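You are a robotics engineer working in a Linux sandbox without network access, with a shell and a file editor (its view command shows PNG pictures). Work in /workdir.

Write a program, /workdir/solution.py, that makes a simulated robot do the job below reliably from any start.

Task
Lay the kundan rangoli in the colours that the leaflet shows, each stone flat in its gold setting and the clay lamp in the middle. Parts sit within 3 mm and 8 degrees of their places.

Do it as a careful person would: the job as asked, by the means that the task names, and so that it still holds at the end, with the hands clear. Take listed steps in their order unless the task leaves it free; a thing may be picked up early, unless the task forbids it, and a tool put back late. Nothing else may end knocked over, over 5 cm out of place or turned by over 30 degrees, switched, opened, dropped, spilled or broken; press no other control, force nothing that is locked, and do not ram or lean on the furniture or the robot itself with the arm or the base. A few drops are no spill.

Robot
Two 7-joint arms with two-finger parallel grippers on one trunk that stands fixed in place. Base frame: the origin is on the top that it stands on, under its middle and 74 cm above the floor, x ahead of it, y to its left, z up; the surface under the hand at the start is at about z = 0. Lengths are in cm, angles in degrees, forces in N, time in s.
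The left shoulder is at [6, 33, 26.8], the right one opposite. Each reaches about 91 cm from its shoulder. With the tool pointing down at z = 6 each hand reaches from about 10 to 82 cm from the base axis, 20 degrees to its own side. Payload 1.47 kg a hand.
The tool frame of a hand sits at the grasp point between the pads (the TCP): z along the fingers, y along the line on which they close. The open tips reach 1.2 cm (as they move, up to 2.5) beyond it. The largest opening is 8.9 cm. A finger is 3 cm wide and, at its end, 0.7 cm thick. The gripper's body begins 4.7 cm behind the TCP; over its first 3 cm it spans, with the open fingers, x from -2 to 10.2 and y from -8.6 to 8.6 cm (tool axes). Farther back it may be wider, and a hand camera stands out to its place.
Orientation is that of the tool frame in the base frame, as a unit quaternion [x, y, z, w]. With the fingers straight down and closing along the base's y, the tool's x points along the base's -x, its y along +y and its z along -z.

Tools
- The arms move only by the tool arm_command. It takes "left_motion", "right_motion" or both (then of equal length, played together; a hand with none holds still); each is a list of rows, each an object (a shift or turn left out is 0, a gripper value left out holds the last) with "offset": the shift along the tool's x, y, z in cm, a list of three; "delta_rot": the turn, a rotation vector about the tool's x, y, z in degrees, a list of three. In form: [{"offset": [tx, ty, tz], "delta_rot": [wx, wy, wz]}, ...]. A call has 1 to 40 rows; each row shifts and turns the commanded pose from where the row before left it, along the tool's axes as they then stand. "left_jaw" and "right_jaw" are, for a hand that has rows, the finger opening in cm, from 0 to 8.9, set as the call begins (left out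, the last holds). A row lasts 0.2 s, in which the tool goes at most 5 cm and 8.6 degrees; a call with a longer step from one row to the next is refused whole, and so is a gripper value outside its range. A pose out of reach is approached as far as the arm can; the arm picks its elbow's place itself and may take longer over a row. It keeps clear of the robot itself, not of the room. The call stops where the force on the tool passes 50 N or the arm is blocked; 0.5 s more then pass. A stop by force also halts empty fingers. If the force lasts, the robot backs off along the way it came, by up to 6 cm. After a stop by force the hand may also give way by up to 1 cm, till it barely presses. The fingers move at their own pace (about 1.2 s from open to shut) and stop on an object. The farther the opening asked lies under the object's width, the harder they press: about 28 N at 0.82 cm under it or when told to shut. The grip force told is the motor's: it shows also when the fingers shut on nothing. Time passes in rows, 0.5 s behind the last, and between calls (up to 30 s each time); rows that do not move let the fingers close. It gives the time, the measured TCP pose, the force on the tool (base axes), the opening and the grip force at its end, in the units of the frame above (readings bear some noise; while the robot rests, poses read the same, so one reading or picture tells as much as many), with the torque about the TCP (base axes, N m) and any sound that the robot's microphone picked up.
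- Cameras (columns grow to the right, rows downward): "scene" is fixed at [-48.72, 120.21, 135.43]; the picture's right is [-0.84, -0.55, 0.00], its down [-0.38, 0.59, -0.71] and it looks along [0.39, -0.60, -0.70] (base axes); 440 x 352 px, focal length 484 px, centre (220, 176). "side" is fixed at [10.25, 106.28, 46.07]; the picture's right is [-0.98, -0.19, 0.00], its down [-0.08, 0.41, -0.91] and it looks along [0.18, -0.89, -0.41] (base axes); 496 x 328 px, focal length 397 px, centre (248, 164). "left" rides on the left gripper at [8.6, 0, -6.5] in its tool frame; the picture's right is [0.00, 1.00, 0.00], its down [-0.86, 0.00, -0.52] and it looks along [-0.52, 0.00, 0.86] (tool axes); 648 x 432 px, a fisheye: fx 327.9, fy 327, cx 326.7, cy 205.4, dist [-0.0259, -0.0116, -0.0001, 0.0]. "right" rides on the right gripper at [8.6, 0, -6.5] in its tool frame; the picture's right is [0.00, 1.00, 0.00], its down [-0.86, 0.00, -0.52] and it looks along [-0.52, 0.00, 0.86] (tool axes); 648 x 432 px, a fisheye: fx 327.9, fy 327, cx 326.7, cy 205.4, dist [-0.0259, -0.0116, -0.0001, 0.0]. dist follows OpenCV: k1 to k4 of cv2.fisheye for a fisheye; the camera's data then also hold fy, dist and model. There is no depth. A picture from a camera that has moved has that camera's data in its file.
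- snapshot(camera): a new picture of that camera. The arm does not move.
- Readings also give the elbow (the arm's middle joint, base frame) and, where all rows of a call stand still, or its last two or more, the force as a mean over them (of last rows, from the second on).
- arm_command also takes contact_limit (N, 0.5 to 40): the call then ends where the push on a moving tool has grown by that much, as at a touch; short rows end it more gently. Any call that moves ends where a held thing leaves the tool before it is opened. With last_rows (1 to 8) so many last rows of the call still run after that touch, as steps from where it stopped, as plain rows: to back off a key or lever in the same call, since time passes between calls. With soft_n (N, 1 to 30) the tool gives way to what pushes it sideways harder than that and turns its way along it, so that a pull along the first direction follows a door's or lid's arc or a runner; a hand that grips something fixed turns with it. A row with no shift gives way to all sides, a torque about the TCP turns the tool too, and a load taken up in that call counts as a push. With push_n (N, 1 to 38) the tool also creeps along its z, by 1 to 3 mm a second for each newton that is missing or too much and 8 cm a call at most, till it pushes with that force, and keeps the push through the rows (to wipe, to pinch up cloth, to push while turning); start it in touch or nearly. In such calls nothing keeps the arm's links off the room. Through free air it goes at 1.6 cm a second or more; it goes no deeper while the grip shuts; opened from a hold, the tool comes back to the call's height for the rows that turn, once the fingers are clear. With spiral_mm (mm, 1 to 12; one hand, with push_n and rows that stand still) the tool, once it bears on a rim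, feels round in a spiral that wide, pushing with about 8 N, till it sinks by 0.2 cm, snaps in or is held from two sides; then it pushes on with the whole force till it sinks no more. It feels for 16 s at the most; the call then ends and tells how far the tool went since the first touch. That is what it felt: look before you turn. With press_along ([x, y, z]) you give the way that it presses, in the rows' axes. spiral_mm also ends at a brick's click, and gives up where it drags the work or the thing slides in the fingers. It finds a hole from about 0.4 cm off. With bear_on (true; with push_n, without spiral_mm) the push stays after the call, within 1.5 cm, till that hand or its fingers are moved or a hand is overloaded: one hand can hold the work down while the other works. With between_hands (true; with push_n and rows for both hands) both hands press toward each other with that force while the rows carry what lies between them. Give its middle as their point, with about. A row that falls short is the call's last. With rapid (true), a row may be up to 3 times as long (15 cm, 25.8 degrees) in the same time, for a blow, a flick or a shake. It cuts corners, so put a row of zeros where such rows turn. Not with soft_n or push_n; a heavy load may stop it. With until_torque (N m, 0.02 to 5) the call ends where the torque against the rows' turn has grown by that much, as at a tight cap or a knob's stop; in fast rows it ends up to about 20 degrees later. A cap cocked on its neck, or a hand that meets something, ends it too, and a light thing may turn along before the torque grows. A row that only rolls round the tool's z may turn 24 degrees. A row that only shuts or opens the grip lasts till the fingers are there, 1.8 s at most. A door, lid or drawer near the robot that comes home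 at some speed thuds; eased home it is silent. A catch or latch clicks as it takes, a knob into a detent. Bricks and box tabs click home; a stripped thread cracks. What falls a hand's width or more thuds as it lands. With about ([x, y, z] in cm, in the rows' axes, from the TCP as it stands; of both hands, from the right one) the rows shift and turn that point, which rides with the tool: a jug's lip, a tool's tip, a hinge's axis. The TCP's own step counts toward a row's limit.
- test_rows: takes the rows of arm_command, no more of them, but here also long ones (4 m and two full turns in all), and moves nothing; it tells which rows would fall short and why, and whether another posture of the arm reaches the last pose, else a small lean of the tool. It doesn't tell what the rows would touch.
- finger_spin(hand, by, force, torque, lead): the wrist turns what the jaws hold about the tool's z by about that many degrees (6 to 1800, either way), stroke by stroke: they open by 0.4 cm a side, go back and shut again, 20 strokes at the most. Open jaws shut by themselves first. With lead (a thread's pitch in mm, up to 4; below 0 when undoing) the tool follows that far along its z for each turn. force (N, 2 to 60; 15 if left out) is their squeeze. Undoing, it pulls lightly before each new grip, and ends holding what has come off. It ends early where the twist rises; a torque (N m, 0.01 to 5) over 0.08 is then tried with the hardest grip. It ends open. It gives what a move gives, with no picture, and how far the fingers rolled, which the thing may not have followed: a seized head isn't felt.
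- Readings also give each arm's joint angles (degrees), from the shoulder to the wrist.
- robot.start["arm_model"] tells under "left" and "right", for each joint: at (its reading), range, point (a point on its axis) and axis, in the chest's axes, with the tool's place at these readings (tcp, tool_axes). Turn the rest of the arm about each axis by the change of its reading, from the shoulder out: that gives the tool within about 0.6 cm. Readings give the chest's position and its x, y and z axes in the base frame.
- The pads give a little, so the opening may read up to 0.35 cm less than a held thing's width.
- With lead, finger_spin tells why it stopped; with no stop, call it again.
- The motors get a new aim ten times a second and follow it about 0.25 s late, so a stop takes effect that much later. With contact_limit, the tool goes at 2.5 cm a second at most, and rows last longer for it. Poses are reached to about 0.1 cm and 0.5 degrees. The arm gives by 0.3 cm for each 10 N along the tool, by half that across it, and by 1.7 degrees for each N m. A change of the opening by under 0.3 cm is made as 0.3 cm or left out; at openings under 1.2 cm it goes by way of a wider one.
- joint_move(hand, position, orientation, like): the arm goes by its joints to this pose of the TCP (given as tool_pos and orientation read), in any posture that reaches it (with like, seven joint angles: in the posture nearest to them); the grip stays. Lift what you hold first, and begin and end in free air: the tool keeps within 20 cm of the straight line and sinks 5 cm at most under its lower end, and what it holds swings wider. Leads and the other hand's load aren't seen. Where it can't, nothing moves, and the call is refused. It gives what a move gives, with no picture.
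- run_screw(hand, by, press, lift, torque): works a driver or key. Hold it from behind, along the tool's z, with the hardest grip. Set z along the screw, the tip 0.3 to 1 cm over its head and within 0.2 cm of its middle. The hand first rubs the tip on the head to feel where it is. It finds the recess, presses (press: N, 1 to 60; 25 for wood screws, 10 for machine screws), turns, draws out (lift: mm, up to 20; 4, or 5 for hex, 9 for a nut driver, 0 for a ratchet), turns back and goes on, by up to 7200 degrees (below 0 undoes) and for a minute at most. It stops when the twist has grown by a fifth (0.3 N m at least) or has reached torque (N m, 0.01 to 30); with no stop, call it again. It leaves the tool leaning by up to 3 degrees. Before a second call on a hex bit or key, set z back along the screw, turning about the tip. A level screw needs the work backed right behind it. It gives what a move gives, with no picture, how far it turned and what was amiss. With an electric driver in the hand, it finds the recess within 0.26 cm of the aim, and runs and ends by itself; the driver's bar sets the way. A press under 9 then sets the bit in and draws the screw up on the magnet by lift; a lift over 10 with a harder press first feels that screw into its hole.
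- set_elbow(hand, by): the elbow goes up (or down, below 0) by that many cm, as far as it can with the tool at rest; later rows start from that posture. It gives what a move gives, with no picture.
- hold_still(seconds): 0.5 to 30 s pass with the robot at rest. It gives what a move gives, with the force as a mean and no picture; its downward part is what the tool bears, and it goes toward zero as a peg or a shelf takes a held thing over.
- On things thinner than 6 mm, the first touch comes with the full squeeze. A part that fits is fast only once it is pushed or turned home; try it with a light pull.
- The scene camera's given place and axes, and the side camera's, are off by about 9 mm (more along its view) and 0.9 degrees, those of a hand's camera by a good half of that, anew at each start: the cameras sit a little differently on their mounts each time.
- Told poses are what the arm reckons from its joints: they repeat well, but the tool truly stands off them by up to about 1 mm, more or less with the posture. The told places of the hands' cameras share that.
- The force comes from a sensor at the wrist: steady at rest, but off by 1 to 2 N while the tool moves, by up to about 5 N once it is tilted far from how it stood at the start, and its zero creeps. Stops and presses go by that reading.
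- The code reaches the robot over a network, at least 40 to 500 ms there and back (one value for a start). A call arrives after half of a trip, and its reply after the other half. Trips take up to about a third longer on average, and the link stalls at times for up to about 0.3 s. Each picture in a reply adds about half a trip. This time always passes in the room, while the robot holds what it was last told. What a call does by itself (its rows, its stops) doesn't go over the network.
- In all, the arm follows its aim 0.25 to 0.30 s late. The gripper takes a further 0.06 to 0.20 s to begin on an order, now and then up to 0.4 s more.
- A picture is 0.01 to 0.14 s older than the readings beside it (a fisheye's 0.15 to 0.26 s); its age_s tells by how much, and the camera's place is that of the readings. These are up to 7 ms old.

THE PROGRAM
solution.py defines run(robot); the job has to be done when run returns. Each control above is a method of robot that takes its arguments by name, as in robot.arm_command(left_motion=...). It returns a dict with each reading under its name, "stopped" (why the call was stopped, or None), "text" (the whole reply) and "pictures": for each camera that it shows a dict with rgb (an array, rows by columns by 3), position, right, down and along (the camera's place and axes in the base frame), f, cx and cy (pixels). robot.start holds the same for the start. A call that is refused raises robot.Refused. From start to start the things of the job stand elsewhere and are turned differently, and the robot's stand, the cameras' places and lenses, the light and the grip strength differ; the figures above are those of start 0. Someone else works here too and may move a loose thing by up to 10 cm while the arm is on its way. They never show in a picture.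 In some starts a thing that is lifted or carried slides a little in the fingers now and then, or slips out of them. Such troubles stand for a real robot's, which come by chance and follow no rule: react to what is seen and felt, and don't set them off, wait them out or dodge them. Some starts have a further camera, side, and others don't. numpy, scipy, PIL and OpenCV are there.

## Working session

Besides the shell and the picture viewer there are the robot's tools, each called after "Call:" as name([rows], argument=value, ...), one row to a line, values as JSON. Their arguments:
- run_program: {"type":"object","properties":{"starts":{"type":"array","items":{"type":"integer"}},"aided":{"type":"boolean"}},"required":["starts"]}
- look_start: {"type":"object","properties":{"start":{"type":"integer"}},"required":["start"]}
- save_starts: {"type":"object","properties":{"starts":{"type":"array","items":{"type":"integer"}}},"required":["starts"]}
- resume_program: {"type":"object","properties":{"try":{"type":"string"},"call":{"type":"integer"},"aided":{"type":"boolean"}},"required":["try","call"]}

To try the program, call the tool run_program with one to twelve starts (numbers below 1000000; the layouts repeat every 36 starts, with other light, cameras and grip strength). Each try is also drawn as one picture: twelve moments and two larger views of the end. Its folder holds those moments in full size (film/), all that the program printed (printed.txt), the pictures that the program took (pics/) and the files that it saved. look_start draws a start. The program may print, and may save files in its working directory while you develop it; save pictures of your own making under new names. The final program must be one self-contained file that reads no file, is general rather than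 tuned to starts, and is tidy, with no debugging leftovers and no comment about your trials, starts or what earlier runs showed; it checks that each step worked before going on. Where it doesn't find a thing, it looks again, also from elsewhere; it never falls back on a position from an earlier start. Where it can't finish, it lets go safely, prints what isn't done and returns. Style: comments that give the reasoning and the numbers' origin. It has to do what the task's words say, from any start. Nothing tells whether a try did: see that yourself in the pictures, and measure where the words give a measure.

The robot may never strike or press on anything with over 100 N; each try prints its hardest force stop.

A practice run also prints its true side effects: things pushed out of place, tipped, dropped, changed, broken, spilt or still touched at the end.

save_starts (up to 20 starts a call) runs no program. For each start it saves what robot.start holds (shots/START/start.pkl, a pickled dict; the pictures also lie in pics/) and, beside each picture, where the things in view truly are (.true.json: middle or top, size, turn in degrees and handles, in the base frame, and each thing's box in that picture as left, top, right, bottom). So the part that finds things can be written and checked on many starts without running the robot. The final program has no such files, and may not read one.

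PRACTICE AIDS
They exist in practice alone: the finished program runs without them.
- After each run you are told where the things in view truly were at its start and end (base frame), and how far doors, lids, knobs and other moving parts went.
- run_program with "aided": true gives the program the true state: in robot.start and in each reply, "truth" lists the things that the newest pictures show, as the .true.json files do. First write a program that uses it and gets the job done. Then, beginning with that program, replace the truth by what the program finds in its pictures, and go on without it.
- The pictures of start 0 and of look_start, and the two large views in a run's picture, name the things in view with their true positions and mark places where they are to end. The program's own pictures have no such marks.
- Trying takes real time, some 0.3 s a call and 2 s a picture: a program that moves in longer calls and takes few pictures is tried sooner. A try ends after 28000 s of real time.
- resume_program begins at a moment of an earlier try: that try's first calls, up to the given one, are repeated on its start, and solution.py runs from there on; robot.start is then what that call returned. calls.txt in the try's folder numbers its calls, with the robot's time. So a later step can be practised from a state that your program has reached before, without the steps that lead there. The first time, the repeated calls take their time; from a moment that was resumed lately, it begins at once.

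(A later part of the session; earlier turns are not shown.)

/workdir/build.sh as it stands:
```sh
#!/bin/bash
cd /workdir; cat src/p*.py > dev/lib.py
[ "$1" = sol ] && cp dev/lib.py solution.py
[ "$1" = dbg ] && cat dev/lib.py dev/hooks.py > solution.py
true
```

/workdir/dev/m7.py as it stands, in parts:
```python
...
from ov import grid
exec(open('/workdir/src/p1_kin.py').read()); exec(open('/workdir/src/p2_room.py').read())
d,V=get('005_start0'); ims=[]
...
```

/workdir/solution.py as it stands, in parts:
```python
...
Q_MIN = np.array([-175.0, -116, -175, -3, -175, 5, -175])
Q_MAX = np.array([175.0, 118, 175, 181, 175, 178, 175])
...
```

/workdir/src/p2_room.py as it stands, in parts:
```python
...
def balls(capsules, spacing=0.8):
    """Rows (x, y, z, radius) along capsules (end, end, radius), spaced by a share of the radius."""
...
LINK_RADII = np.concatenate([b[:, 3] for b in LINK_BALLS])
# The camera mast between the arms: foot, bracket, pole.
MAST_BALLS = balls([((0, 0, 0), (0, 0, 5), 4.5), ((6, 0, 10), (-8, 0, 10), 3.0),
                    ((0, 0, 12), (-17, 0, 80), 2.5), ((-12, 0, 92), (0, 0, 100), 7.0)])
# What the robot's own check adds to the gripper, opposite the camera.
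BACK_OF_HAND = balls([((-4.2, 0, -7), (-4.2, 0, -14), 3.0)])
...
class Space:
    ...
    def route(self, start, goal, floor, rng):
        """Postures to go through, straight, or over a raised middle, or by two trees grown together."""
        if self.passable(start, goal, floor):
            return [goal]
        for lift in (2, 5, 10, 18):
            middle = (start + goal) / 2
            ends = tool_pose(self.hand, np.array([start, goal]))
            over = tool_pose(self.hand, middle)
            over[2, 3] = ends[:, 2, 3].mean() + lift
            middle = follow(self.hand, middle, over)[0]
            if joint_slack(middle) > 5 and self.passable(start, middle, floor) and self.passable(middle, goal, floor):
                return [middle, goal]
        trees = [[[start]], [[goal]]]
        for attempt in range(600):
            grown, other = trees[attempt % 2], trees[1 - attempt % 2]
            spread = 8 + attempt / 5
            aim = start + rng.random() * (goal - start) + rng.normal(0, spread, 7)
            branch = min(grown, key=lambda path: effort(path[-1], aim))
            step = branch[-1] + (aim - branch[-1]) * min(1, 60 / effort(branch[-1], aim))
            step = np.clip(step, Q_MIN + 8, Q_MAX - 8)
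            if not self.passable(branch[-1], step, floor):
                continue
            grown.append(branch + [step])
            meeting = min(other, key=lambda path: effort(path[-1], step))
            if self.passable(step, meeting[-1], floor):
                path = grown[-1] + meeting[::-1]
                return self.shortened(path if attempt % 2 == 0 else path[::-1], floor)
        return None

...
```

```bash
cd /workdir && sed -n 1,340p src/p8_job.py
```

```text
# ---------------------------------------------------------------------------------------------
# The job.
# ---------------------------------------------------------------------------------------------
HOVER = RIM_HEIGHT + 0.6  # a part's height over its setting while it is lined up
# A setting leaves less than 1 mm of play. If a part meets the rim, it is tried beside that place:
# first toward and away from the camera, which is the direction that one view tells worst.
FEELING = [(0, 0), (-0.09, 0), (0.09, 0), (-0.05, 0.08), (-0.05, -0.08), (0.05, 0.08), (0.05, -0.08),
           (-0.18, 0), (0.18, 0)]


class Job:
    def __init__(self, robot):
        self.arms = Arms(robot)
        self.parts, self.settings = [], []
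        self.mirages = []    # what was sighted but turned out to be no part
        self.doubts = []     # places to look at before the work goes on
        self.plate_lost = False
        self.hand = "left"   # the one that worked last
        self.held = None     # the part in that hand
        self.grip = None     # how it is held
        self.gripped = None  # its pose in the tool's frame

    @property
    def room(self):
        return self.arms.room

    # ----- Getting to know the place -----

    def prepare(self):
        views = []
        for hand in HANDS:
            self.hand = hand
            views += self.calibrate_hand(hand)
            measure_room(views, self.room)
            if hand == "left":
                self.read_colours()
            views += self.survey(hand)
        for corner in product(self.room.mat[:2], self.room.mat[2:]):
            if measure_room(views, self.room):
                return
            views += filter(None, [self.look_down(corner, 27)])
        raise Setback("the mat's edges do not show")

    def calibrate_hand(self, hand):
        """Finds the plate, ahead or else to a side, and views it from five directions."""
        arms = self.arms
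        for side in (0, 0, 15, -15, 30, -30):
            middle = self.room.plate[:3, 3] + [0, side, 0]
            eyes = eyes_round(middle, 8, 29, (150, 180, 210))  # from 30 cm, all of the plate shows
            first = arms.look_at(hand, middle, eyes, 15) if arms.parked else arms.look(hand)
            plate = find_plate(first) if first else None
            if plate is None:
                arms.park(other_than(hand))
                continue
            if hand == "left":
                arms.room = Room(plate)
            middle = np.append(plate[:2, 3], PLATE_TOP)
            arms.lens[hand].grey = mat_colour(first, plate)
            views = [View(first.picture, first.lens)]
            for out, up, directions in ((16, 17, (170, 190)), (8, 16, (90, 110)), (3, 15, range(0, 360, 30)),
                                        (8, 16, (250, 270)), (8, 21, (330, 0, 30))):
                views.append(arms.look_at(hand, middle, eyes_round(middle, out, up, directions), 15))
            views = [view for view in views if view]
            plate = calibrate(views, plate) if len(views) > 3 else None
            if plate is not None:
                self.room.plate = plate
                return views
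        raise Setback(f"the {hand} camera does not find the plate")

    def read_colours(self):
        for out, up in ((19, 17), (14, 20), (24, 20)):
            target = on_leaflet(self.room.leaflet_foot, np.zeros(2)) - [0.5, 0, 0]
            view = self.arms.look_at(self.hand, target, eyes_round(target, out, up, (150, 165, 180)), 20)
            reading = view and read_leaflet(view, self.room.leaflet_foot)
            if reading:
                self.room.leaflet_foot, tints = reading
                self.settings = [Setting(shape, radius, direction, tints.get((shape, direction), "clay"))
                                 for shape, radius, directions in STEPS for direction in directions]
                return
        raise Setback("the leaflet cannot be read")

    def survey(self, hand):
        """Views of one arm's half of the table: by the plate and by the arm's own column. From
        34 cm up, each covers about 40 by 60 cm."""
        (x, y), side = self.room.plate[:2, 3], 1 if hand == "left" else -1
        spots = [(x + 6, y + side * 20), (x + 6, y + side * 46), (12, side * 52), (12, side * 14)]
        views = [self.look_down(spot, 34, [hand]) for spot in spots]
        return [view for view in views if view]

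    def look_down(self, spot, height, hands=None):
        target = np.array([spot[0], max(spot[1], self.room.right_wall + 8), 0])
        for hand in hands or self.hands_for(target):
            view = self.arms.look_at(hand, target, np.vstack([eyes_round(target, out, height) for out in (5, 10)]), 15)
            if view:
                self.hand = hand
                self.note(view)
                return view
        return None

    def hands_for(self, place):
        """Both hands, first the one on whose side a place is; in the middle, the one at work."""
        return sorted(HANDS, key=lambda hand: place[1] * (-1 if hand == "left" else 1) - 12 * (hand == self.hand))

    def plate_in(self, view):
        plate = plate_in_view(view, self.room.plate)
        if plate is None:
            self.plate_lost = True
            raise Setback("the plate's dots are not where they were")
        return plate

    def find_plate_again(self):
        """The laid stones hide the petals, so the plate is taken to have turned the least that
        fits both rings of dots."""
        old, self.plate_lost = self.room.plate, False
        view = self.arms.look_at(self.hand, old[:3, 3], eyes_round(old[:3, 3], 8, 29), 15)
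        plate = view and find_plate(view)
        if plate is not None and plate_in_view(view, old) is None:
            plate = plate_in_view(view, min(plate @ frame(turn("z", np.arange(0, 360, 15))),
                                            key=lambda plate: angle_of(inverse(old) @ plate)))
            if plate is not None:
                self.room.plate = plate
                for part in self.laid():
                    part.lies_at(plate @ inverse(old) @ part.pose, 0)

    # ----- Keeping track of the parts -----

    def note(self, view):
        """Brings the list of parts up to date with what a view shows."""
        seen = []
        for tint, place, distance in sightings(view, self.room):
            if self.hidden(view, place) or any(
                    mirage.tint == tint and np.linalg.norm(mirage.place - place) < 2 for mirage in self.mirages):
                continue
            known = [part for part in self.parts if part.may_show_as(tint, place)]
            if not known:
                self.parts.append(Part(tint, place, distance))
                seen.append(self.parts[-1])
                continue
            part = min(known, key=lambda part: np.linalg.norm(part.place - place))
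            seen.append(part)
            if part.tint == tint and not part.setting:
                part.sightings += 1
                # A highlight can take half of a patch away and so shift its middle.
                astray = distance < 28 and np.linalg.norm(part.place - place) > 1.6 and (
                    part.pose is None or agreement(view, tint, part.pose) < 0.6)
                if astray or distance < part.seen_from:
                    part.place, part.seen_from, part.pose = place, distance, None
        self.parts = [part for part in self.parts if part.setting or part in seen or not self.gone(part, view)]

    def hidden(self, view, place):
        """Whether the line of sight to a place passes by the held part."""
        return self.held and unit(place - view.eye) @ unit(
            centre_of(self.held.shape, view.tool @ self.gripped) - view.eye) > np.cos(np.radians(18))

    def gone(self, part, view):
        """Whether a view from close by shows nothing of the part's tint where it was."""
        pixels = view.project(part.place + np.pad(np.vstack([regular(9, 0.4), regular(12, 0.9)]), ((0, 0), (0, 1))))
        if np.linalg.norm(part.place - view.eye) > 32 or not view.holds(pixels, 20).all() or pixels[:, 1].max() > 230:
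            return False  # from that row down, the fingers may hide it
        colours = view.sample(pixels[None])
        return (not (patches(colours, part.tint) | glare(colours)).any() and not self.hidden(view, part.place)
                and self.room.in_sight(view.eye, part.place))

    def laid(self):
        return [part for part in self.parts if part.setting]

    def loose(self, tint):
        return [part for part in self.parts if part.tint == tint and not part.setting]

    def others(self, part):
        return [other for other in self.parts if other is not part]

    def props(self, part):
        """The measured parts that this one is near enough to lean on."""
        return [other for other in self.others(part) if other.pose is not None
                and other.distance(part.place) < part.shape.radius]

    def free_settings(self, tint):
        taken = [part.setting for part in self.parts]
        return [setting for setting in self.settings if setting.tint == tint and setting not in taken]

    def search(self, tint, around):
        """Looks the table over from nearer, outward from a point, till a part of the tint shows."""
        self.mirages = [mirage for mirage in self.mirages if mirage.tint != tint]
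        x, y = self.room.plate[:2, 3]
        spots = np.array([(a, b) for a in np.arange(x + 24, -8, -18) for b in np.arange(y - 58, y + 60, 19)])
        for spot in sorted(spots, key=lambda spot: np.linalg.norm(spot - around[:2])):
            if not self.loose(tint):
                self.look_down(spot, 27)

    def close_views(self, part):
        """Views of a part from close by and from sides that differ by 42 degrees or more."""
        views = []
        for hand in self.hands_for(part.place):
            while len(views) < 5:
                eyes = np.vstack([eyes_round(part.place, 10.5, 15.5), eyes_round(part.place, 12, 21)])
                for view in views:
                    eyes = eyes[unit(eyes - part.place) @ unit(view.eye - part.place) < np.cos(np.radians(42))]
                view = self.arms.look_at(hand, part.place, eyes[:12] if len(eyes) > 17 else eyes)
                view = view or self.arms.look_at(hand, part.place, eyes)
                if view is None:
                    break
                self.hand = hand
                views.append(view)
                self.note(view)
                yield view

    def examine(self, part):
        """Measures a part's pose, and its neighbours', from two or more close views."""
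        views = []
        for view in self.close_views(part):
            views = [*views[-2:], view]
            if part not in self.parts:
                raise Setback(f"the {part} is no longer where it was")
            # Over half of the outline has to lie on edges. Where other parts hide some of it, a
            # third view has to make up for a lower score.
            if len(views) > 1 and self.measure(part, views, 0.42 if len(views) > 2 and self.props(part) else 0.55):
                self.tell_crown(part, views)
                for other in self.others(part):
                    if other.pose is None and np.linalg.norm(other.place - part.place) < 8:
                        self.measure(other, views, 0.55)
                self.merge(part)
                return views
        self.parts = self.others(part)
        self.mirages.append(part)
        raise Setback(f"what was taken for a {part} does not fit one")

    def measure(self, part, views, least):
        """Whether a pose is found with the least score; the slower way of guessing comes second."""
        tint, room, props = part.tint, self.room, self.props(part)
        pose, face, score = lying_pose(views, tint, hull_guesses(views, tint, part.place), room, props)
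        if score < least:
            pose, face, score = lying_pose(views, tint, stencil_guesses(views, tint, part.place, room), room, props)
        if score < least:
            return False
        part.lies_at(pose, face)
        return True

    def tell_crown(self, part, views):
        """Which face of a stone on its side is the crown shows only in a view along its faces."""
        def edgewise(eyes):
            return np.abs(unit(eyes - part.place) @ part.pose[:3, 2]) < np.sin(np.radians(5))
        if abs(tilt_of(part.pose) - 90) < 35 and not any(edgewise(view.eye) for view in views):
            eyes = np.vstack([eyes_round(part.place, 4, 18), eyes_round(part.place, 10.5, 15.5, range(0, 360, 10))])
            view = self.arms.look_at(self.hand, part.place, eyes[edgewise(eyes)])
            if view:
                views.append(view)
                self.measure(part, views, 0.42)

    def merge(self, part):
        """Entries with their middle in a measured part are that part again, sighted twice or, on
        a shaded side, in a false tint. If one of them is laid, that is the one to keep."""
        twins = [other for other in self.parts
                 if part.distance(other.place) < 0.4 and (other.tint == part.tint or not other.setting)]
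        kept = next((twin for twin in twins if twin.setting), part)
        self.parts = [other for other in self.parts if other is kept or other not in twins]

    def refit(self, part, views):
        """Refines a lying part's pose with one more view, in which its edges or else its tint must
        show that it is still where it was."""
        lying = part.face, self.room, self.props(part)
        pose, _ = fit_lying(views, part.tint, part.pose, *lying, (5, 3, 2.5))
        check, score = fit_lying(views[-1:], part.tint, pose, *lying, (4, 2.5))
        shift = np.linalg.norm(centre_of(part.shape, check) - part.place)
        by_edges = score > (0.3 if self.props(part) else 0.42) and shift < 0.4  # the pads leave 0.55
        if not by_edges and agreement(views[-1], part.tint, pose) < 0.75:
            part.pose = None
            raise Setback(f"the {part} is not where it was measured")
        part.lies_at(pose, part.face)

    # ----- Taking a part -----

    def plan_grasp(self, part, to_setting):
        """(hand, grasp, posture over it, whether the part can go straight into a setting), or None."""
        level = part.face == 0 and self.room.level_at(part.place) < PLATE_TOP and not self.props(part)
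        for straight in (True, False) if level and to_setting else (False,):
            grasps = grasps_of(part, self.room, self.others(part), straight)
            if straight:
                grasps = [grasp for grasp in grasps if len(self.placings(part, grasp.grip, in_hand(part, grasp))[0])]
            else:
                grasps = [grasp._replace(cost=grasp.cost + righting(part.shape, grasp.grip, in_hand(part, grasp))[1])
                          for grasp in grasps]
            best = (np.inf,)
            for rank, hand in enumerate(self.hands_for(part.place)):
                for opening in dict.fromkeys(grasp.opening for grasp in sorted(grasps, key=lambda grasp: grasp.cost)):
                    group = [grasp._replace(cost=grasp.cost + 25 * rank) for grasp in grasps
                             if grasp.opening == opening and grasp.cost + 50 * rank < best[0]]
                    best = min(best, self.reach_grasp(hand, part, group, straight) or best, key=lambda plan: plan[0])
            # A straight grasp that has failed before costs over 200; the way by the mat is better.
            if len(best) > 1 and (best[0] < 170 or not straight):
                return best[1:]
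        return None

    def reach_grasp(self, hand, part, grasps, straight):
        """The best of some grasps with one opening for this hand, as (cost, *plan), or None."""
        while grasps:
            space = self.arms.space(hand, grasps[0].opening)
            chains = space.way_down(np.array([grasp.tool for grasp in grasps]))
            # After a setback, the next grasp is a different one.
            costs = (np.array([grasp.cost + 200 * part.failures(grasp.tool) for grasp in grasps])
                     + self.arms.rng.random(len(grasps)) * 15 * part.setbacks)
            best = self.arms.posture_for(hand, chains, costs, space)
            if best is None:
                return None
            grasp = grasps.pop(best[1])
            if not straight or self.plan_placing(hand, part, grasp.grip, in_hand(part, grasp), best[2]):
                return best[0], hand, grasp, best[2], straight
        return None

    def take(self, part, views, hand, grasp, posture, straight):
        """Checks from over the part that it still lies there, goes down, grips and lifts it."""
        arms = self.arms
        part.failed.append(grasp.tool)  # till the part is lifted
        on_part = inverse(part.pose) @ grasp.tool
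        views = views if hand == self.hand else []
        self.hand = hand
        arms.travel(hand, posture)
        views.append(arms.look(hand))
        self.note(views[-1])
        if part not in self.parts or part.pose is None:
            raise Setback(f"the {part} is no longer where it was")
        self.refit(part, views)
        goal = part.pose @ on_part
        if hand_room(goal[None], [grasp.opening], self.room, self.others(part))[1] < 0:
            raise Setback("something has come to lie in the fingers' way")
        if arms.space(hand, grasp.opening).of_arm(follow(hand, arms.joints(hand), goal)[0]) < -1.0:
            raise Setback("the arm's posture leaves no room to go down")
        _, near, _ = arms.space(hand, grasp.opening).way_down(goal)
        # In motion the force reads up to 2 N off, so three times that is surely a touch.
        stopped = arms.command(hand, rows_between(views[-1].tool, near, 0.45) + [STILL] + rows_between(near, goal, 0.4),
                               grasp.opening, contact_limit=6)
        views.append(arms.look(hand))
        if stopped or np.linalg.norm(views[-1].tool[:3, 3] - goal[:3, 3]) > 0.3:
            part.pose = None
            raise Setback(f"the fingers did not get down to the {part}")
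        if straight:
            self.refit(part, views)  # from this close it is surest where the part will sit in the hand
        self.parts = self.others(part)
```

```bash
cd /workdir && sed -n 340,670p src/p8_job.py
```

```text
        self.parts = self.others(part)
        self.hold(part, grasp.grip, squared_up(grasp.grip, inverse(views[-1].tool) @ part.pose))
        # 0.9 cm under the part's width gives the full squeeze, and shows if it is lost.
        arms.rise(hand, grasp.grip.width - 0.9)
        self.check_hold()
        part.failed.clear()

    def push(self, part):
        """Pushes a part toward open ground, and tells whether there was a way to."""
        arms = self.arms
        tools, shifts, costs = pushes_of(part, self.room, self.others(part))
        for hand in self.hands_for(part.place):
            space = arms.space(hand, SHUT)
            chains = np.concatenate([space.way_down(tools), shifted(tools, shifts)[:, None]], 1)
            best = arms.posture_for(hand, chains, costs + arms.rng.random(len(costs)) * 15 * part.setbacks, space)
            if best:
                self.hand = hand
                arms.rise(hand, SHUT)
                arms.travel(hand, best[2])
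                part.pose, part.seen_from = None, 40.0
                _, near, begin, end = chains[best[1]]
                if any(arms.line(hand, goal, stride=0.4, contact_limit=5) for goal in (near, begin)):
                    raise Setback(f"the fingers did not get down beside the {part}")
                arms.line(hand, end, stride=0.3, contact_limit=12)
                part.place, part.failed = part.place + arms.tool(hand)[:3, 3] - begin[:3, 3], []
                return True
        return False

    def hold(self, part, grip=None, gripped=None):
        self.held, self.grip, self.gripped = part, grip, gripped
        self.arms.load[self.hand] = part and load_of(part.shape, gripped)

    def check_hold(self):
        """The pads give by up to 0.35 cm; empty, they close by 0.9 cm."""
        part = self.held
        if self.arms.opening(self.hand) < self.grip.width - 0.65:
            self.hold(None)
            self.doubts += [part.place, self.arms.tool(self.hand)[:3, 3]]
            raise Setback(f"the {part} is not in the fingers")

    def look_at_held(self):
        """A view, and how far it shows the held part from where it was gripped.

        One view cannot tell a slide along the fingers from one across them, so a part that has
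        slid by more than the view's own error is put down and taken anew."""
        view = self.arms.look(self.hand)
        self.check_hold()
        # The pads fix the part's turn about the tool's x and z; about y it can pivot between them.
        slide, score = slide_in_hand(view, self.held.tint, self.gripped, [0.1, 0.1, 0.01, 0.2, 2, 0.3])
        if score < 0.35 or np.abs(slide[:3]).max() > 0.25 or abs(slide[4]) > 4.5:
            raise Setback(f"the {self.held} has moved in the fingers")
        return view, slide

    # ----- Putting a part down -----

    def placings(self, part, grip, held):
        """Tool poses that put the held part into a free setting with room for the fingers: the
        poses, their costs, and for each the setting and the part's pose on the plate."""
        others = self.others(part)
        options = [(setting, seat) for setting in self.free_settings(part.tint) for seat in setting.seats
                   if all(other.setting or other.distance(carry(self.room.plate @ seat, part.shape.corners)).min() > 0
                          for other in others)]
        tools = self.room.plate @ np.reshape([seat for _, seat in options], (-1, 4, 4)) @ inverse(held)
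        ground, parts = hand_room(tools, [grip.width + 0.7], self.room, others)
        good = np.flatnonzero((ground > 0) & (parts > 0.3))
        return tools[good], 20 * np.maximum(1.2 - parts[good], 0), [options[k] for k in good]

    def plan_placing(self, hand, part, grip, held, start=None):
        tools, costs, options = self.placings(part, grip, held)
        space = self.arms.space(hand, grip.width, load_of(part.shape, held))
        best = self.arms.posture_for(hand, space.way_down(tools), costs, space, start)
        return best and (best[2], *options[best[1]])

    def lay(self):
        """Carries the held part to a free setting, lines it up there and lowers it in."""
        arms, hand, part = self.arms, self.hand, self.held
        plan = self.plan_placing(hand, part, self.grip, self.gripped)
        if not plan:
            raise Setback("no setting can be reached with this grasp")
        posture, setting, seat = plan
        arms.travel(hand, posture)
        view, slide = self.look_at_held()
        # Measured up here: lower down, the rims show behind the part's outline. Along x, this view
        # and those before the grasp are about equally good, so their mean is taken.
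        held = shifted(self.gripped, slide[:3] * [0.5, 1, 0])
        for _ in range(4):
            goal = self.plate_in(view) @ seat @ inverse(held)
            hover = shifted(goal, HOVER * UP)
            if np.linalg.norm(view.tool[:3, 3] - hover[:3, 3]) < 0.3:
                break
            if arms.line(hand, hover, view.tool, stride=0.45, contact_limit=4):
                self.check_hold()
                self.doubts.append(goal[:3, 3])
                raise Setback("something is in the way over the setting")
            view, _ = self.look_at_held()
        else:
            raise Setback(f"the {part} does not come to stand over its setting")
        self.lower(view, goal)
        self.let_go(self.room.plate @ seat, 0)
        part.setting = setting
        view = arms.look(hand)
        self.note(view)
        if not self.looks_seated(part, view):
            self.check_seat(part)

    def lower(self, view, goal):
        """Lowers the held part till it touches; the height tells the plate from the setting's rim."""
        sideways = unit(goal[:3, :2].T * [1, 1, 0])
        for shift in FEELING:
            aim = shifted(goal, shift @ sideways)
            over = shifted(aim, (RIM_HEIGHT + 0.2) * UP)
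            lifted = shifted(view.tool, max(over[2, 3] - view.tool[2, 3], 0) * UP)
            # At 3 mm a second, the push grows by only 2 N more until the arm has stopped.
            rows = (rows_between(view.tool, lifted, 0.3) + rows_between(lifted, over, 0.2) + [STILL]
                    + rows_between(over, shifted(aim, -0.2 * UP), 0.06))
            self.arms.command(self.hand, rows, contact_limit=2)
            self.check_hold()
            view = self.arms.look(self.hand)
            if view.tool[2, 3] - goal[2, 3] < 0.4 * RIM_HEIGHT:
                return
        raise Setback(f"the {self.held} stands on the rim")

    def let_go(self, pose, face):
        """Opens the fingers a little, rises, and lists the part as lying at the pose."""
        part = self.held
        self.hold(None)
        part.lies_at(pose, face)
        self.parts.append(part)
        self.arms.rise(self.hand, self.arms.opening(self.hand) + RELEASE)

    def put_aside(self):
        """Puts the held part down on a free spot of the mat, as upright as the wrist allows."""
        arms, hand, part, held = self.arms, self.hand, self.held, self.gripped
        x0, x1, y0, y1 = self.room.mat
        spots = np.array(list(product(np.arange(x0 + 5, x1 - 4.9, 2), np.arange(y0 + 5, y1 - 4.9, 2), [MAT_TOP])))
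        lean, _ = righting(part.shape, self.grip, held)
        for _ in range(4):
            self.check_hold()
            free = np.min([np.linalg.norm(spots - self.room.plate[:3, 3], axis=1) - PLATE_RADIUS,
                           *[other.distance(spots + UP) for other in self.parts]], 0)
            # Midway between the columns and the leaflet, the hand can lean every way for the next grasp.
            costs = (12 * np.maximum(7 - free, 0) + 2 * np.abs(spots[:, 0] - 37) + 0.2 * np.abs(spots[:, 1])
                     + 0.3 * np.linalg.norm(spots - arms.tool(hand)[:3, 3], axis=1))
            order = np.argsort(costs)[:min(40, (free > part.shape.radius + 0.7).sum())]
            turns = frame(turn("z", np.arange(0, 360, 30)) @ lean)
            corners = carry(turns @ held, part.shape.corners)
            foot = np.concatenate([corners[..., :2].mean(1), corners[..., 2:].min(1)], 1)
            tools = frame(turns[:, :3, :3], spots[order, None] - foot).reshape(-1, 4, 4)
            ground, parts = hand_room(tools, [self.grip.width + RELEASE], self.room, self.parts)
            good = (ground > min(0.1, ground.max(initial=-9) - 0.05)) & (parts > 0.8)
            space = arms.space(hand)
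            best = arms.posture_for(hand, space.way_down(tools[good]), np.repeat(costs[order], len(turns))[good], space)
            if best is None:
                lean = pointing_down(np.zeros(3))[:3, :3]
                continue
            goal = tools[good][best[1]]
            arms.travel(hand, best[2])
            self.check_hold()
            self.note(arms.look(hand))
            body = carry(goal @ held, part.shape.corners)
            if all(other.distance(body).min() > 0.4 for other in self.parts):
                self.set_down(goal)
                return
        raise Setback("no free spot on the mat")

    def set_down(self, goal):
        """The part may have slid by a centimetre, so the last two are felt."""
        arms, hand, part = self.arms, self.hand, self.held
        near = shifted(goal, 2 * UP)
        rows = rows_between(arms.tool(hand), near, 0.7) + rows_between(near, shifted(goal, -0.5 * UP), 0.12)
        arms.command(hand, rows, contact_limit=3)
        self.check_hold()
        self.let_go(arms.tool(hand) @ self.gripped, None)
        part.pose, part.seen_from = None, 40.0

    # ----- Checking what is laid -----

    def looks_seated(self, part, view):
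        """Whether a view shows a laid part's outline level and within 2.5 mm and 6 degrees of its
        setting; the task allows 3 mm and 8 degrees."""
        seat = self.plate_in(view) @ inverse(self.room.plate) @ part.pose

        def level(T):
            return (inverse(seat) @ T)[2, [0, 1, 3]] / [0.005, 0.005, 0.01]
        pose, score = fit_outline([view], part.tint, seat, level, (4, 2.5), PLATE_FLOOR)
        return score > 0.45 and np.linalg.norm(pose[:3, 3] - seat[:3, 3]) < 0.25 and (
            part.shape is LAMP or angle_of(inverse(seat) @ pose) < 6)

    def check_seat(self, part):
        """Unless one of three close views shows a laid part in its setting, it counts as loose."""
        if not any(self.looks_seated(part, view) for view in islice(self.close_views(part), 3)):
            part.setting, part.pose = None, None
            raise Setback(f"the {part} is not flat in its setting")

    def inspect(self):
        """Looks at all that is laid from two sides, and closer at what neither view confirms."""
        middle, doubtful = self.room.plate[:3, 3], self.laid()
        hand = self.hands_for(middle)[0]
        for directions in ((105, 120, 135), (225, 240, 255)):
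            view = self.arms.look_at(hand, middle, eyes_round(middle, 8, 24, directions), 12)
            if view:
                self.hand = hand
                self.note(view)
                doubtful = [part for part in doubtful if not self.looks_seated(part, view)]
        for part in doubtful:
            self.attempt(self.check_seat, part)

    # ----- The steps -----

    def handle(self, part, to_setting):
        views = self.examine(part)
        if part not in self.parts:
            return  # it was one that is laid
        if len(part.failed) >= 3:
            # Where one grasp after another fails, a push into the open is tried in between.
            part.failed.pop(0)
            if self.push(part):
                return
        plan = self.plan_grasp(part, to_setting)
        if plan is None:
            self.make_room(part)
            return
        hand, grasp, posture, straight = plan
        self.take(part, views, hand, grasp, posture, straight)
        if straight:
            self.lay()
        else:
            self.put_aside()

    def make_room(self, part):
        """Where no grasp is free, a loose neighbour is put aside; or else the part is pushed into
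        the open; or else a laid neighbour is taken out again."""
        near = [other for other in self.others(part)
                if other.distance(part.place) < part.shape.radius + 4 and other.setbacks <= part.setbacks]
        part.setbacks += 1
        if all(other.setting for other in near) and self.push(part):
            return
        if not near:
            raise Setback(f"no free grasp on the {part}")
        nearest = min(near, key=lambda other: (other.setting is not None, other.distance(part.place)))
        nearest.setting = None
        self.handle(nearest, False)

    def attempt(self, step, *arguments):
        """Does a step and tells whether it worked. If not, what is still held goes onto the mat,
        and where a part may have fallen is looked at."""
        try:
            step(*arguments)
            return True
        except TROUBLES as setback:
            print("Setback:", setback)
        for _ in range(4):
            try:
                if self.held:
                    self.put_aside()
                self.arms.rise(self.hand)
                if self.plate_lost:
                    self.find_plate_again()
                while self.doubts:
                    self.look_down(self.doubts.pop(), 25)
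                return False
            except TROUBLES as setback:
                print("Setback:", setback)
        if self.held:
            raise Setback(f"the {self.held} cannot be put down")
        return False

    def next_part(self, wanted):
        """The nearest part that is surely there and on this hand's side; troublesome ones last."""
        here = self.arms.tool(self.hand)[:3, 3]
        # What has come to lie on the plate is in the way, and is taken first.
        strays = [part for part in self.parts if not part.setting and part.setbacks < 3
                  and self.room.level_at(part.place) == PLATE_TOP]
        return min(strays or [part for tint in wanted for part in self.loose(tint) if part.setbacks < 12], default=None,
                   key=lambda part: 60 * part.setbacks + 30 * (part.sightings < 2) + np.linalg.norm(part.place - here)
                   + 40 * (self.hands_for(part.place)[0] != self.hand))

    def do_step(self, shape):
        """Fills all settings of one shape, and searches for the parts that are missing."""
        tints = [tint for tint in SHAPE_OF if SHAPE_OF[tint] is shape]
        searches = []
        for _ in range(15 + 5 * sum(setting.shape is shape for setting in self.settings)):
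            wanted = [tint for tint in tints if self.free_settings(tint)]
            part = self.next_part(wanted) if wanted else None
            missing = [tint for tint in wanted if not self.loose(tint) and searches.count(tint) < 4]
            if part:
                if not self.attempt(self.handle, part, part.tint in wanted):
                    part.setbacks += 1
            elif missing:
                if self.attempt(self.search, missing[0], self.arms.tool(self.hand)[:3, 3]):
                    searches += [missing[0]] * (1 if self.loose(missing[0]) else 4)
            else:
                return

    def unfilled(self):
        return [setting for tint in SHAPE_OF for setting in self.free_settings(tint)]

    def work(self):
        # Back and up, with the camera turned down: away from the leaflet, wherever that stands.
        self.arms.line("left", pointing_down([28, self.arms.tool("left")[1, 3], 34], 0, 15))
        if not any(self.attempt(self.prepare) for _ in range(3)):
            raise Setback("without the plate and the leaflet, nothing can be laid")
        for _ in range(3):
            for shape, _, _ in STEPS:
                self.do_step(shape)
            if self.attempt(self.inspect) and not self.unfilled():
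                return

    def finish(self):
        """Whatever is still held is set down where it is, and both arms are parked."""
        arms = self.arms
        if self.held:
            tool = arms.tool(self.hand)
            self.set_down(shifted(tool, -carry(tool @ self.gripped, self.held.shape.corners)[:, 2].min() * UP))
        for hand in (self.hand, other_than(self.hand)):
            arms.park(hand)


def run(robot):
    job = Job(robot)
    for stage in (job.work, job.finish):
        try:
            stage()
        except Exception as trouble:  # whatever it is, the hands still have to let go and clear
            print("Not done:", trouble)
    for setting in job.unfilled():
        print(f"Not done: the {setting.tint} {setting.shape.name} at {setting.direction} degrees")
```

```bash
cd /workdir && cp -r src tmp/src_ctx11 && cat dev/ed.py && python3 - <<'E'
import re
p='src/p2_room.py'; s=open(p).read()
old='''# The camera mast between the arms: foot, bracket, pole.
MAST_BALLS = balls([((0, 0, 0), (0, 0, 5), 4.5), ((6, 0, 10), (-8, 0, 10), 3.0),
                    ((0, 0, 12), (-17, 0, 80), 2.5), ((-12, 0, 92), (0, 0, 100), 7.0)])
'''
new='''# The camera mast between the arms: foot, bracket, pole, and its top, which the robot gives a wide berth.
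MAST_BALLS = balls([((0, 0, 0), (0, 0, 5), 4.5), ((6, 0, 10), (-8, 0, 10), 3.0), ((0, 0, 12), (-17, 0, 80), 2.5),
                    ((-12, 0, 62), (-14, 0, 88), 7.5), ((-12, 0, 92), (0, 0, 100), 7.0)])
'''
assert old in s; s=s.replace(old,new)
old='step = np.clip(step, Q_MIN + 8, Q_MAX - 8)'
new='step = np.clip(step, Q_MIN + 14, Q_MAX - 14)'
assert old in s; s=s.replace(old,new)
open(p,'w').write(s)
E
./build.sh sol; awk 'length>120' solution.py | wc -l; cd dev; head -50 plan_all.py; head -30 park_t.py
```

```text
def sub(f,a,b,n=1):
    f='/workdir/src/'+f; s=open(f).read(); assert s.count(a)>=1,(f,a); assert n==0 or s.count(a)==n,(f,a,s.count(a)); open(f,'w').write(s.replace(a,b))
def cut(f,a,b,new):
    f='/workdir/src/'+f; s=open(f).read(); i=s.index(a); j=s.index(b,i) if b else len(s); open(f,'w').write(s[:i]+new+s[j:])
0
from dv import *
import json,time
L=pickle.load(open('/workdir/tmp/layouts.pkl','rb'))
SH={'drop':('red','green'),'diam':('orange','blue'),'octa':('pink','yellow')}
class Fake:
    Refused=RuntimeError
    def __init__(s):
        s.start={}
        for h in HANDS:
            q=np.append(PARKED,0); T=tool_pose(h,q); s.start.update({h+'_joint angles':q,h+'_tool_pos':T[:3,3],h+'_orientation':Rotation.from_matrix(T[:3,:3]).as_quat(),h+'_grip_width':4.})
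def plate_of(s):
    st=pickle.load(open(f'/workdir/shots/{s}/start.pkl','rb'))
    for h in HANDS:
        P=find_plate(View(st['pictures'][h],Lens()))
        if P is not None: return P[:2,3]
def job_for(xy):
    j=Job(Fake()); j.arms.room=Room(frame(p=[*xy,PLATE_TOP])); j.arms.parked=set(HANDS)
    for k,(shape,r,D) in enumerate(STEPS):
        tints=[t for t in SHAPE_OF if SHAPE_OF[t] is shape]
        j.settings+=[Setting(shape,r,d,tints[i%len(tints)]) for i,d in enumerate(D)]
    return j
def on_face(sh,face,yaw,c,room):
    n=sh.faces[face]; R=turn('z',yaw)@np.vstack([facing(-n),-n]) if face else turn('z',yaw)
    T=frame(R,c-R@sh.middle); T[2,3]+=room.level_at(c)-carry(T,sh.corners)[:,2].min(); return T
if __name__=='__main__':
  for s in map(int,sys.argv[1:]):
    xy=pickle.load(open('/workdir/tmp/plates.pkl','rb'))[s]; j=job_for(xy); out=[]
    for i,t in enumerate(L[s]):
        tint=SH[t['name'][:4]][i%2]; p=Part(tint,np.array(t['centre'],float),0); face=0 if t['tilt']<60 else 1 if t['tilt']>150 else 2
        p.lies_at(on_face(p.shape,face,t['yaw'],p.place,j.room),face); p.tilt=t['tilt']; j.parts.append(p)
    t0=time.time()
    for p in list(j.parts):
        if 5<p.tilt<60: j.parts.remove(p); continue
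        views=0
        for h in j.hands_for(p.place):
            eyes=np.vstack([eyes_round(p.place,10.5,15.5),eyes_round(p.place,12,21)])
            for k in range(2):
                b=j.arms.vantage(h,p.place,eyes)
                if b is None: break
                e=carry(tool_pose(h,b[2]),CAMERA_AT[None])[0]; eyes=eyes[unit(eyes-p.place)@unit(e-p.place)<np.cos(np.radians(42))]; views+=1
            if views>=2: break
        r=j.plan_grasp(p,True)
        if views<2 or r is None or not r[3] or r[1].cost>45:
            out.append('%s%s t%d v%d %s'%(p.shape.name[:3],p.place[:2].round(),p.tilt,views,r and '%s %s c%.0f tilt%.0f'%(r[0][0],'S' if r[3] else 'aside',r[1].cost,180-tilt_of(r[1].tool))))
        j.parts.remove(p)
    print(s,xy,'%.0fs'%(time.time()-t0),'; '.join(out),flush=True)
"""offline: first parks from all saved starts"""
from plan_all import *
import os
plates=pickle.load(open('/workdir/tmp/plates.pkl','rb')); out=[]
for s in sorted(map(int,os.listdir('/workdir/shots'))):
    st=pickle.load(open(f'/workdir/shots/{s}/start.pkl','rb')); xy=plates[s%36]
    true=Room(frame(p=[*xy,PLATE_TOP])); true.right_wall=xy[1]-69.7
    qr,ql=np.array(st['right_joint angles']),np.array(st['left_joint angles'])
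    T=pointing_down([28,st['left_tool_pos'][1],34],0,15); T0=tool_pose('left',ql)
    for k in np.linspace(0,1,8)[1:]:
        ql=follow('left',ql,frame(Rotation.from_rotvec(k*Rotation.from_matrix(T[:3,:3]@T0[:3,:3].T).as_rotvec()).as_matrix()@T0[:3,:3],T0[:3,3]*(1-k)+k*T[:3,3]))[0]
    for name,room in (('found',Room(frame(p=[*xy,PLATE_TOP]))),('default',Room(frame(p=[30,0,PLATE_TOP])))):
        sp=Space(room,'right',ql,8.9); g=np.append(PARKED,np.clip(qr[6],-160,160)); fl=sp.floor(qr,g)
        p=sp.route(qr,g,fl,np.random.default_rng(0))
        if p is None: print(s,name,'NONE',qr,'%.1f'%fl.min()); continue
        way=np.vstack([np.linspace(a,b,30) for a,b in zip([qr]+p,p)]); P,_=arm_points('right',way); w=(true.to_walls(P)-LINK_RADII).min(1)
        out.append((len(p),w[0]-w.min()))
        if len(p)>1 or (w.min()<3 and w[0]-w.min()>.3): print(s,name,len(p),'floor %.1f wall start %.1f min %.1f'%(fl.min(),w[0],w.min()),qr)
print(len(out))
```

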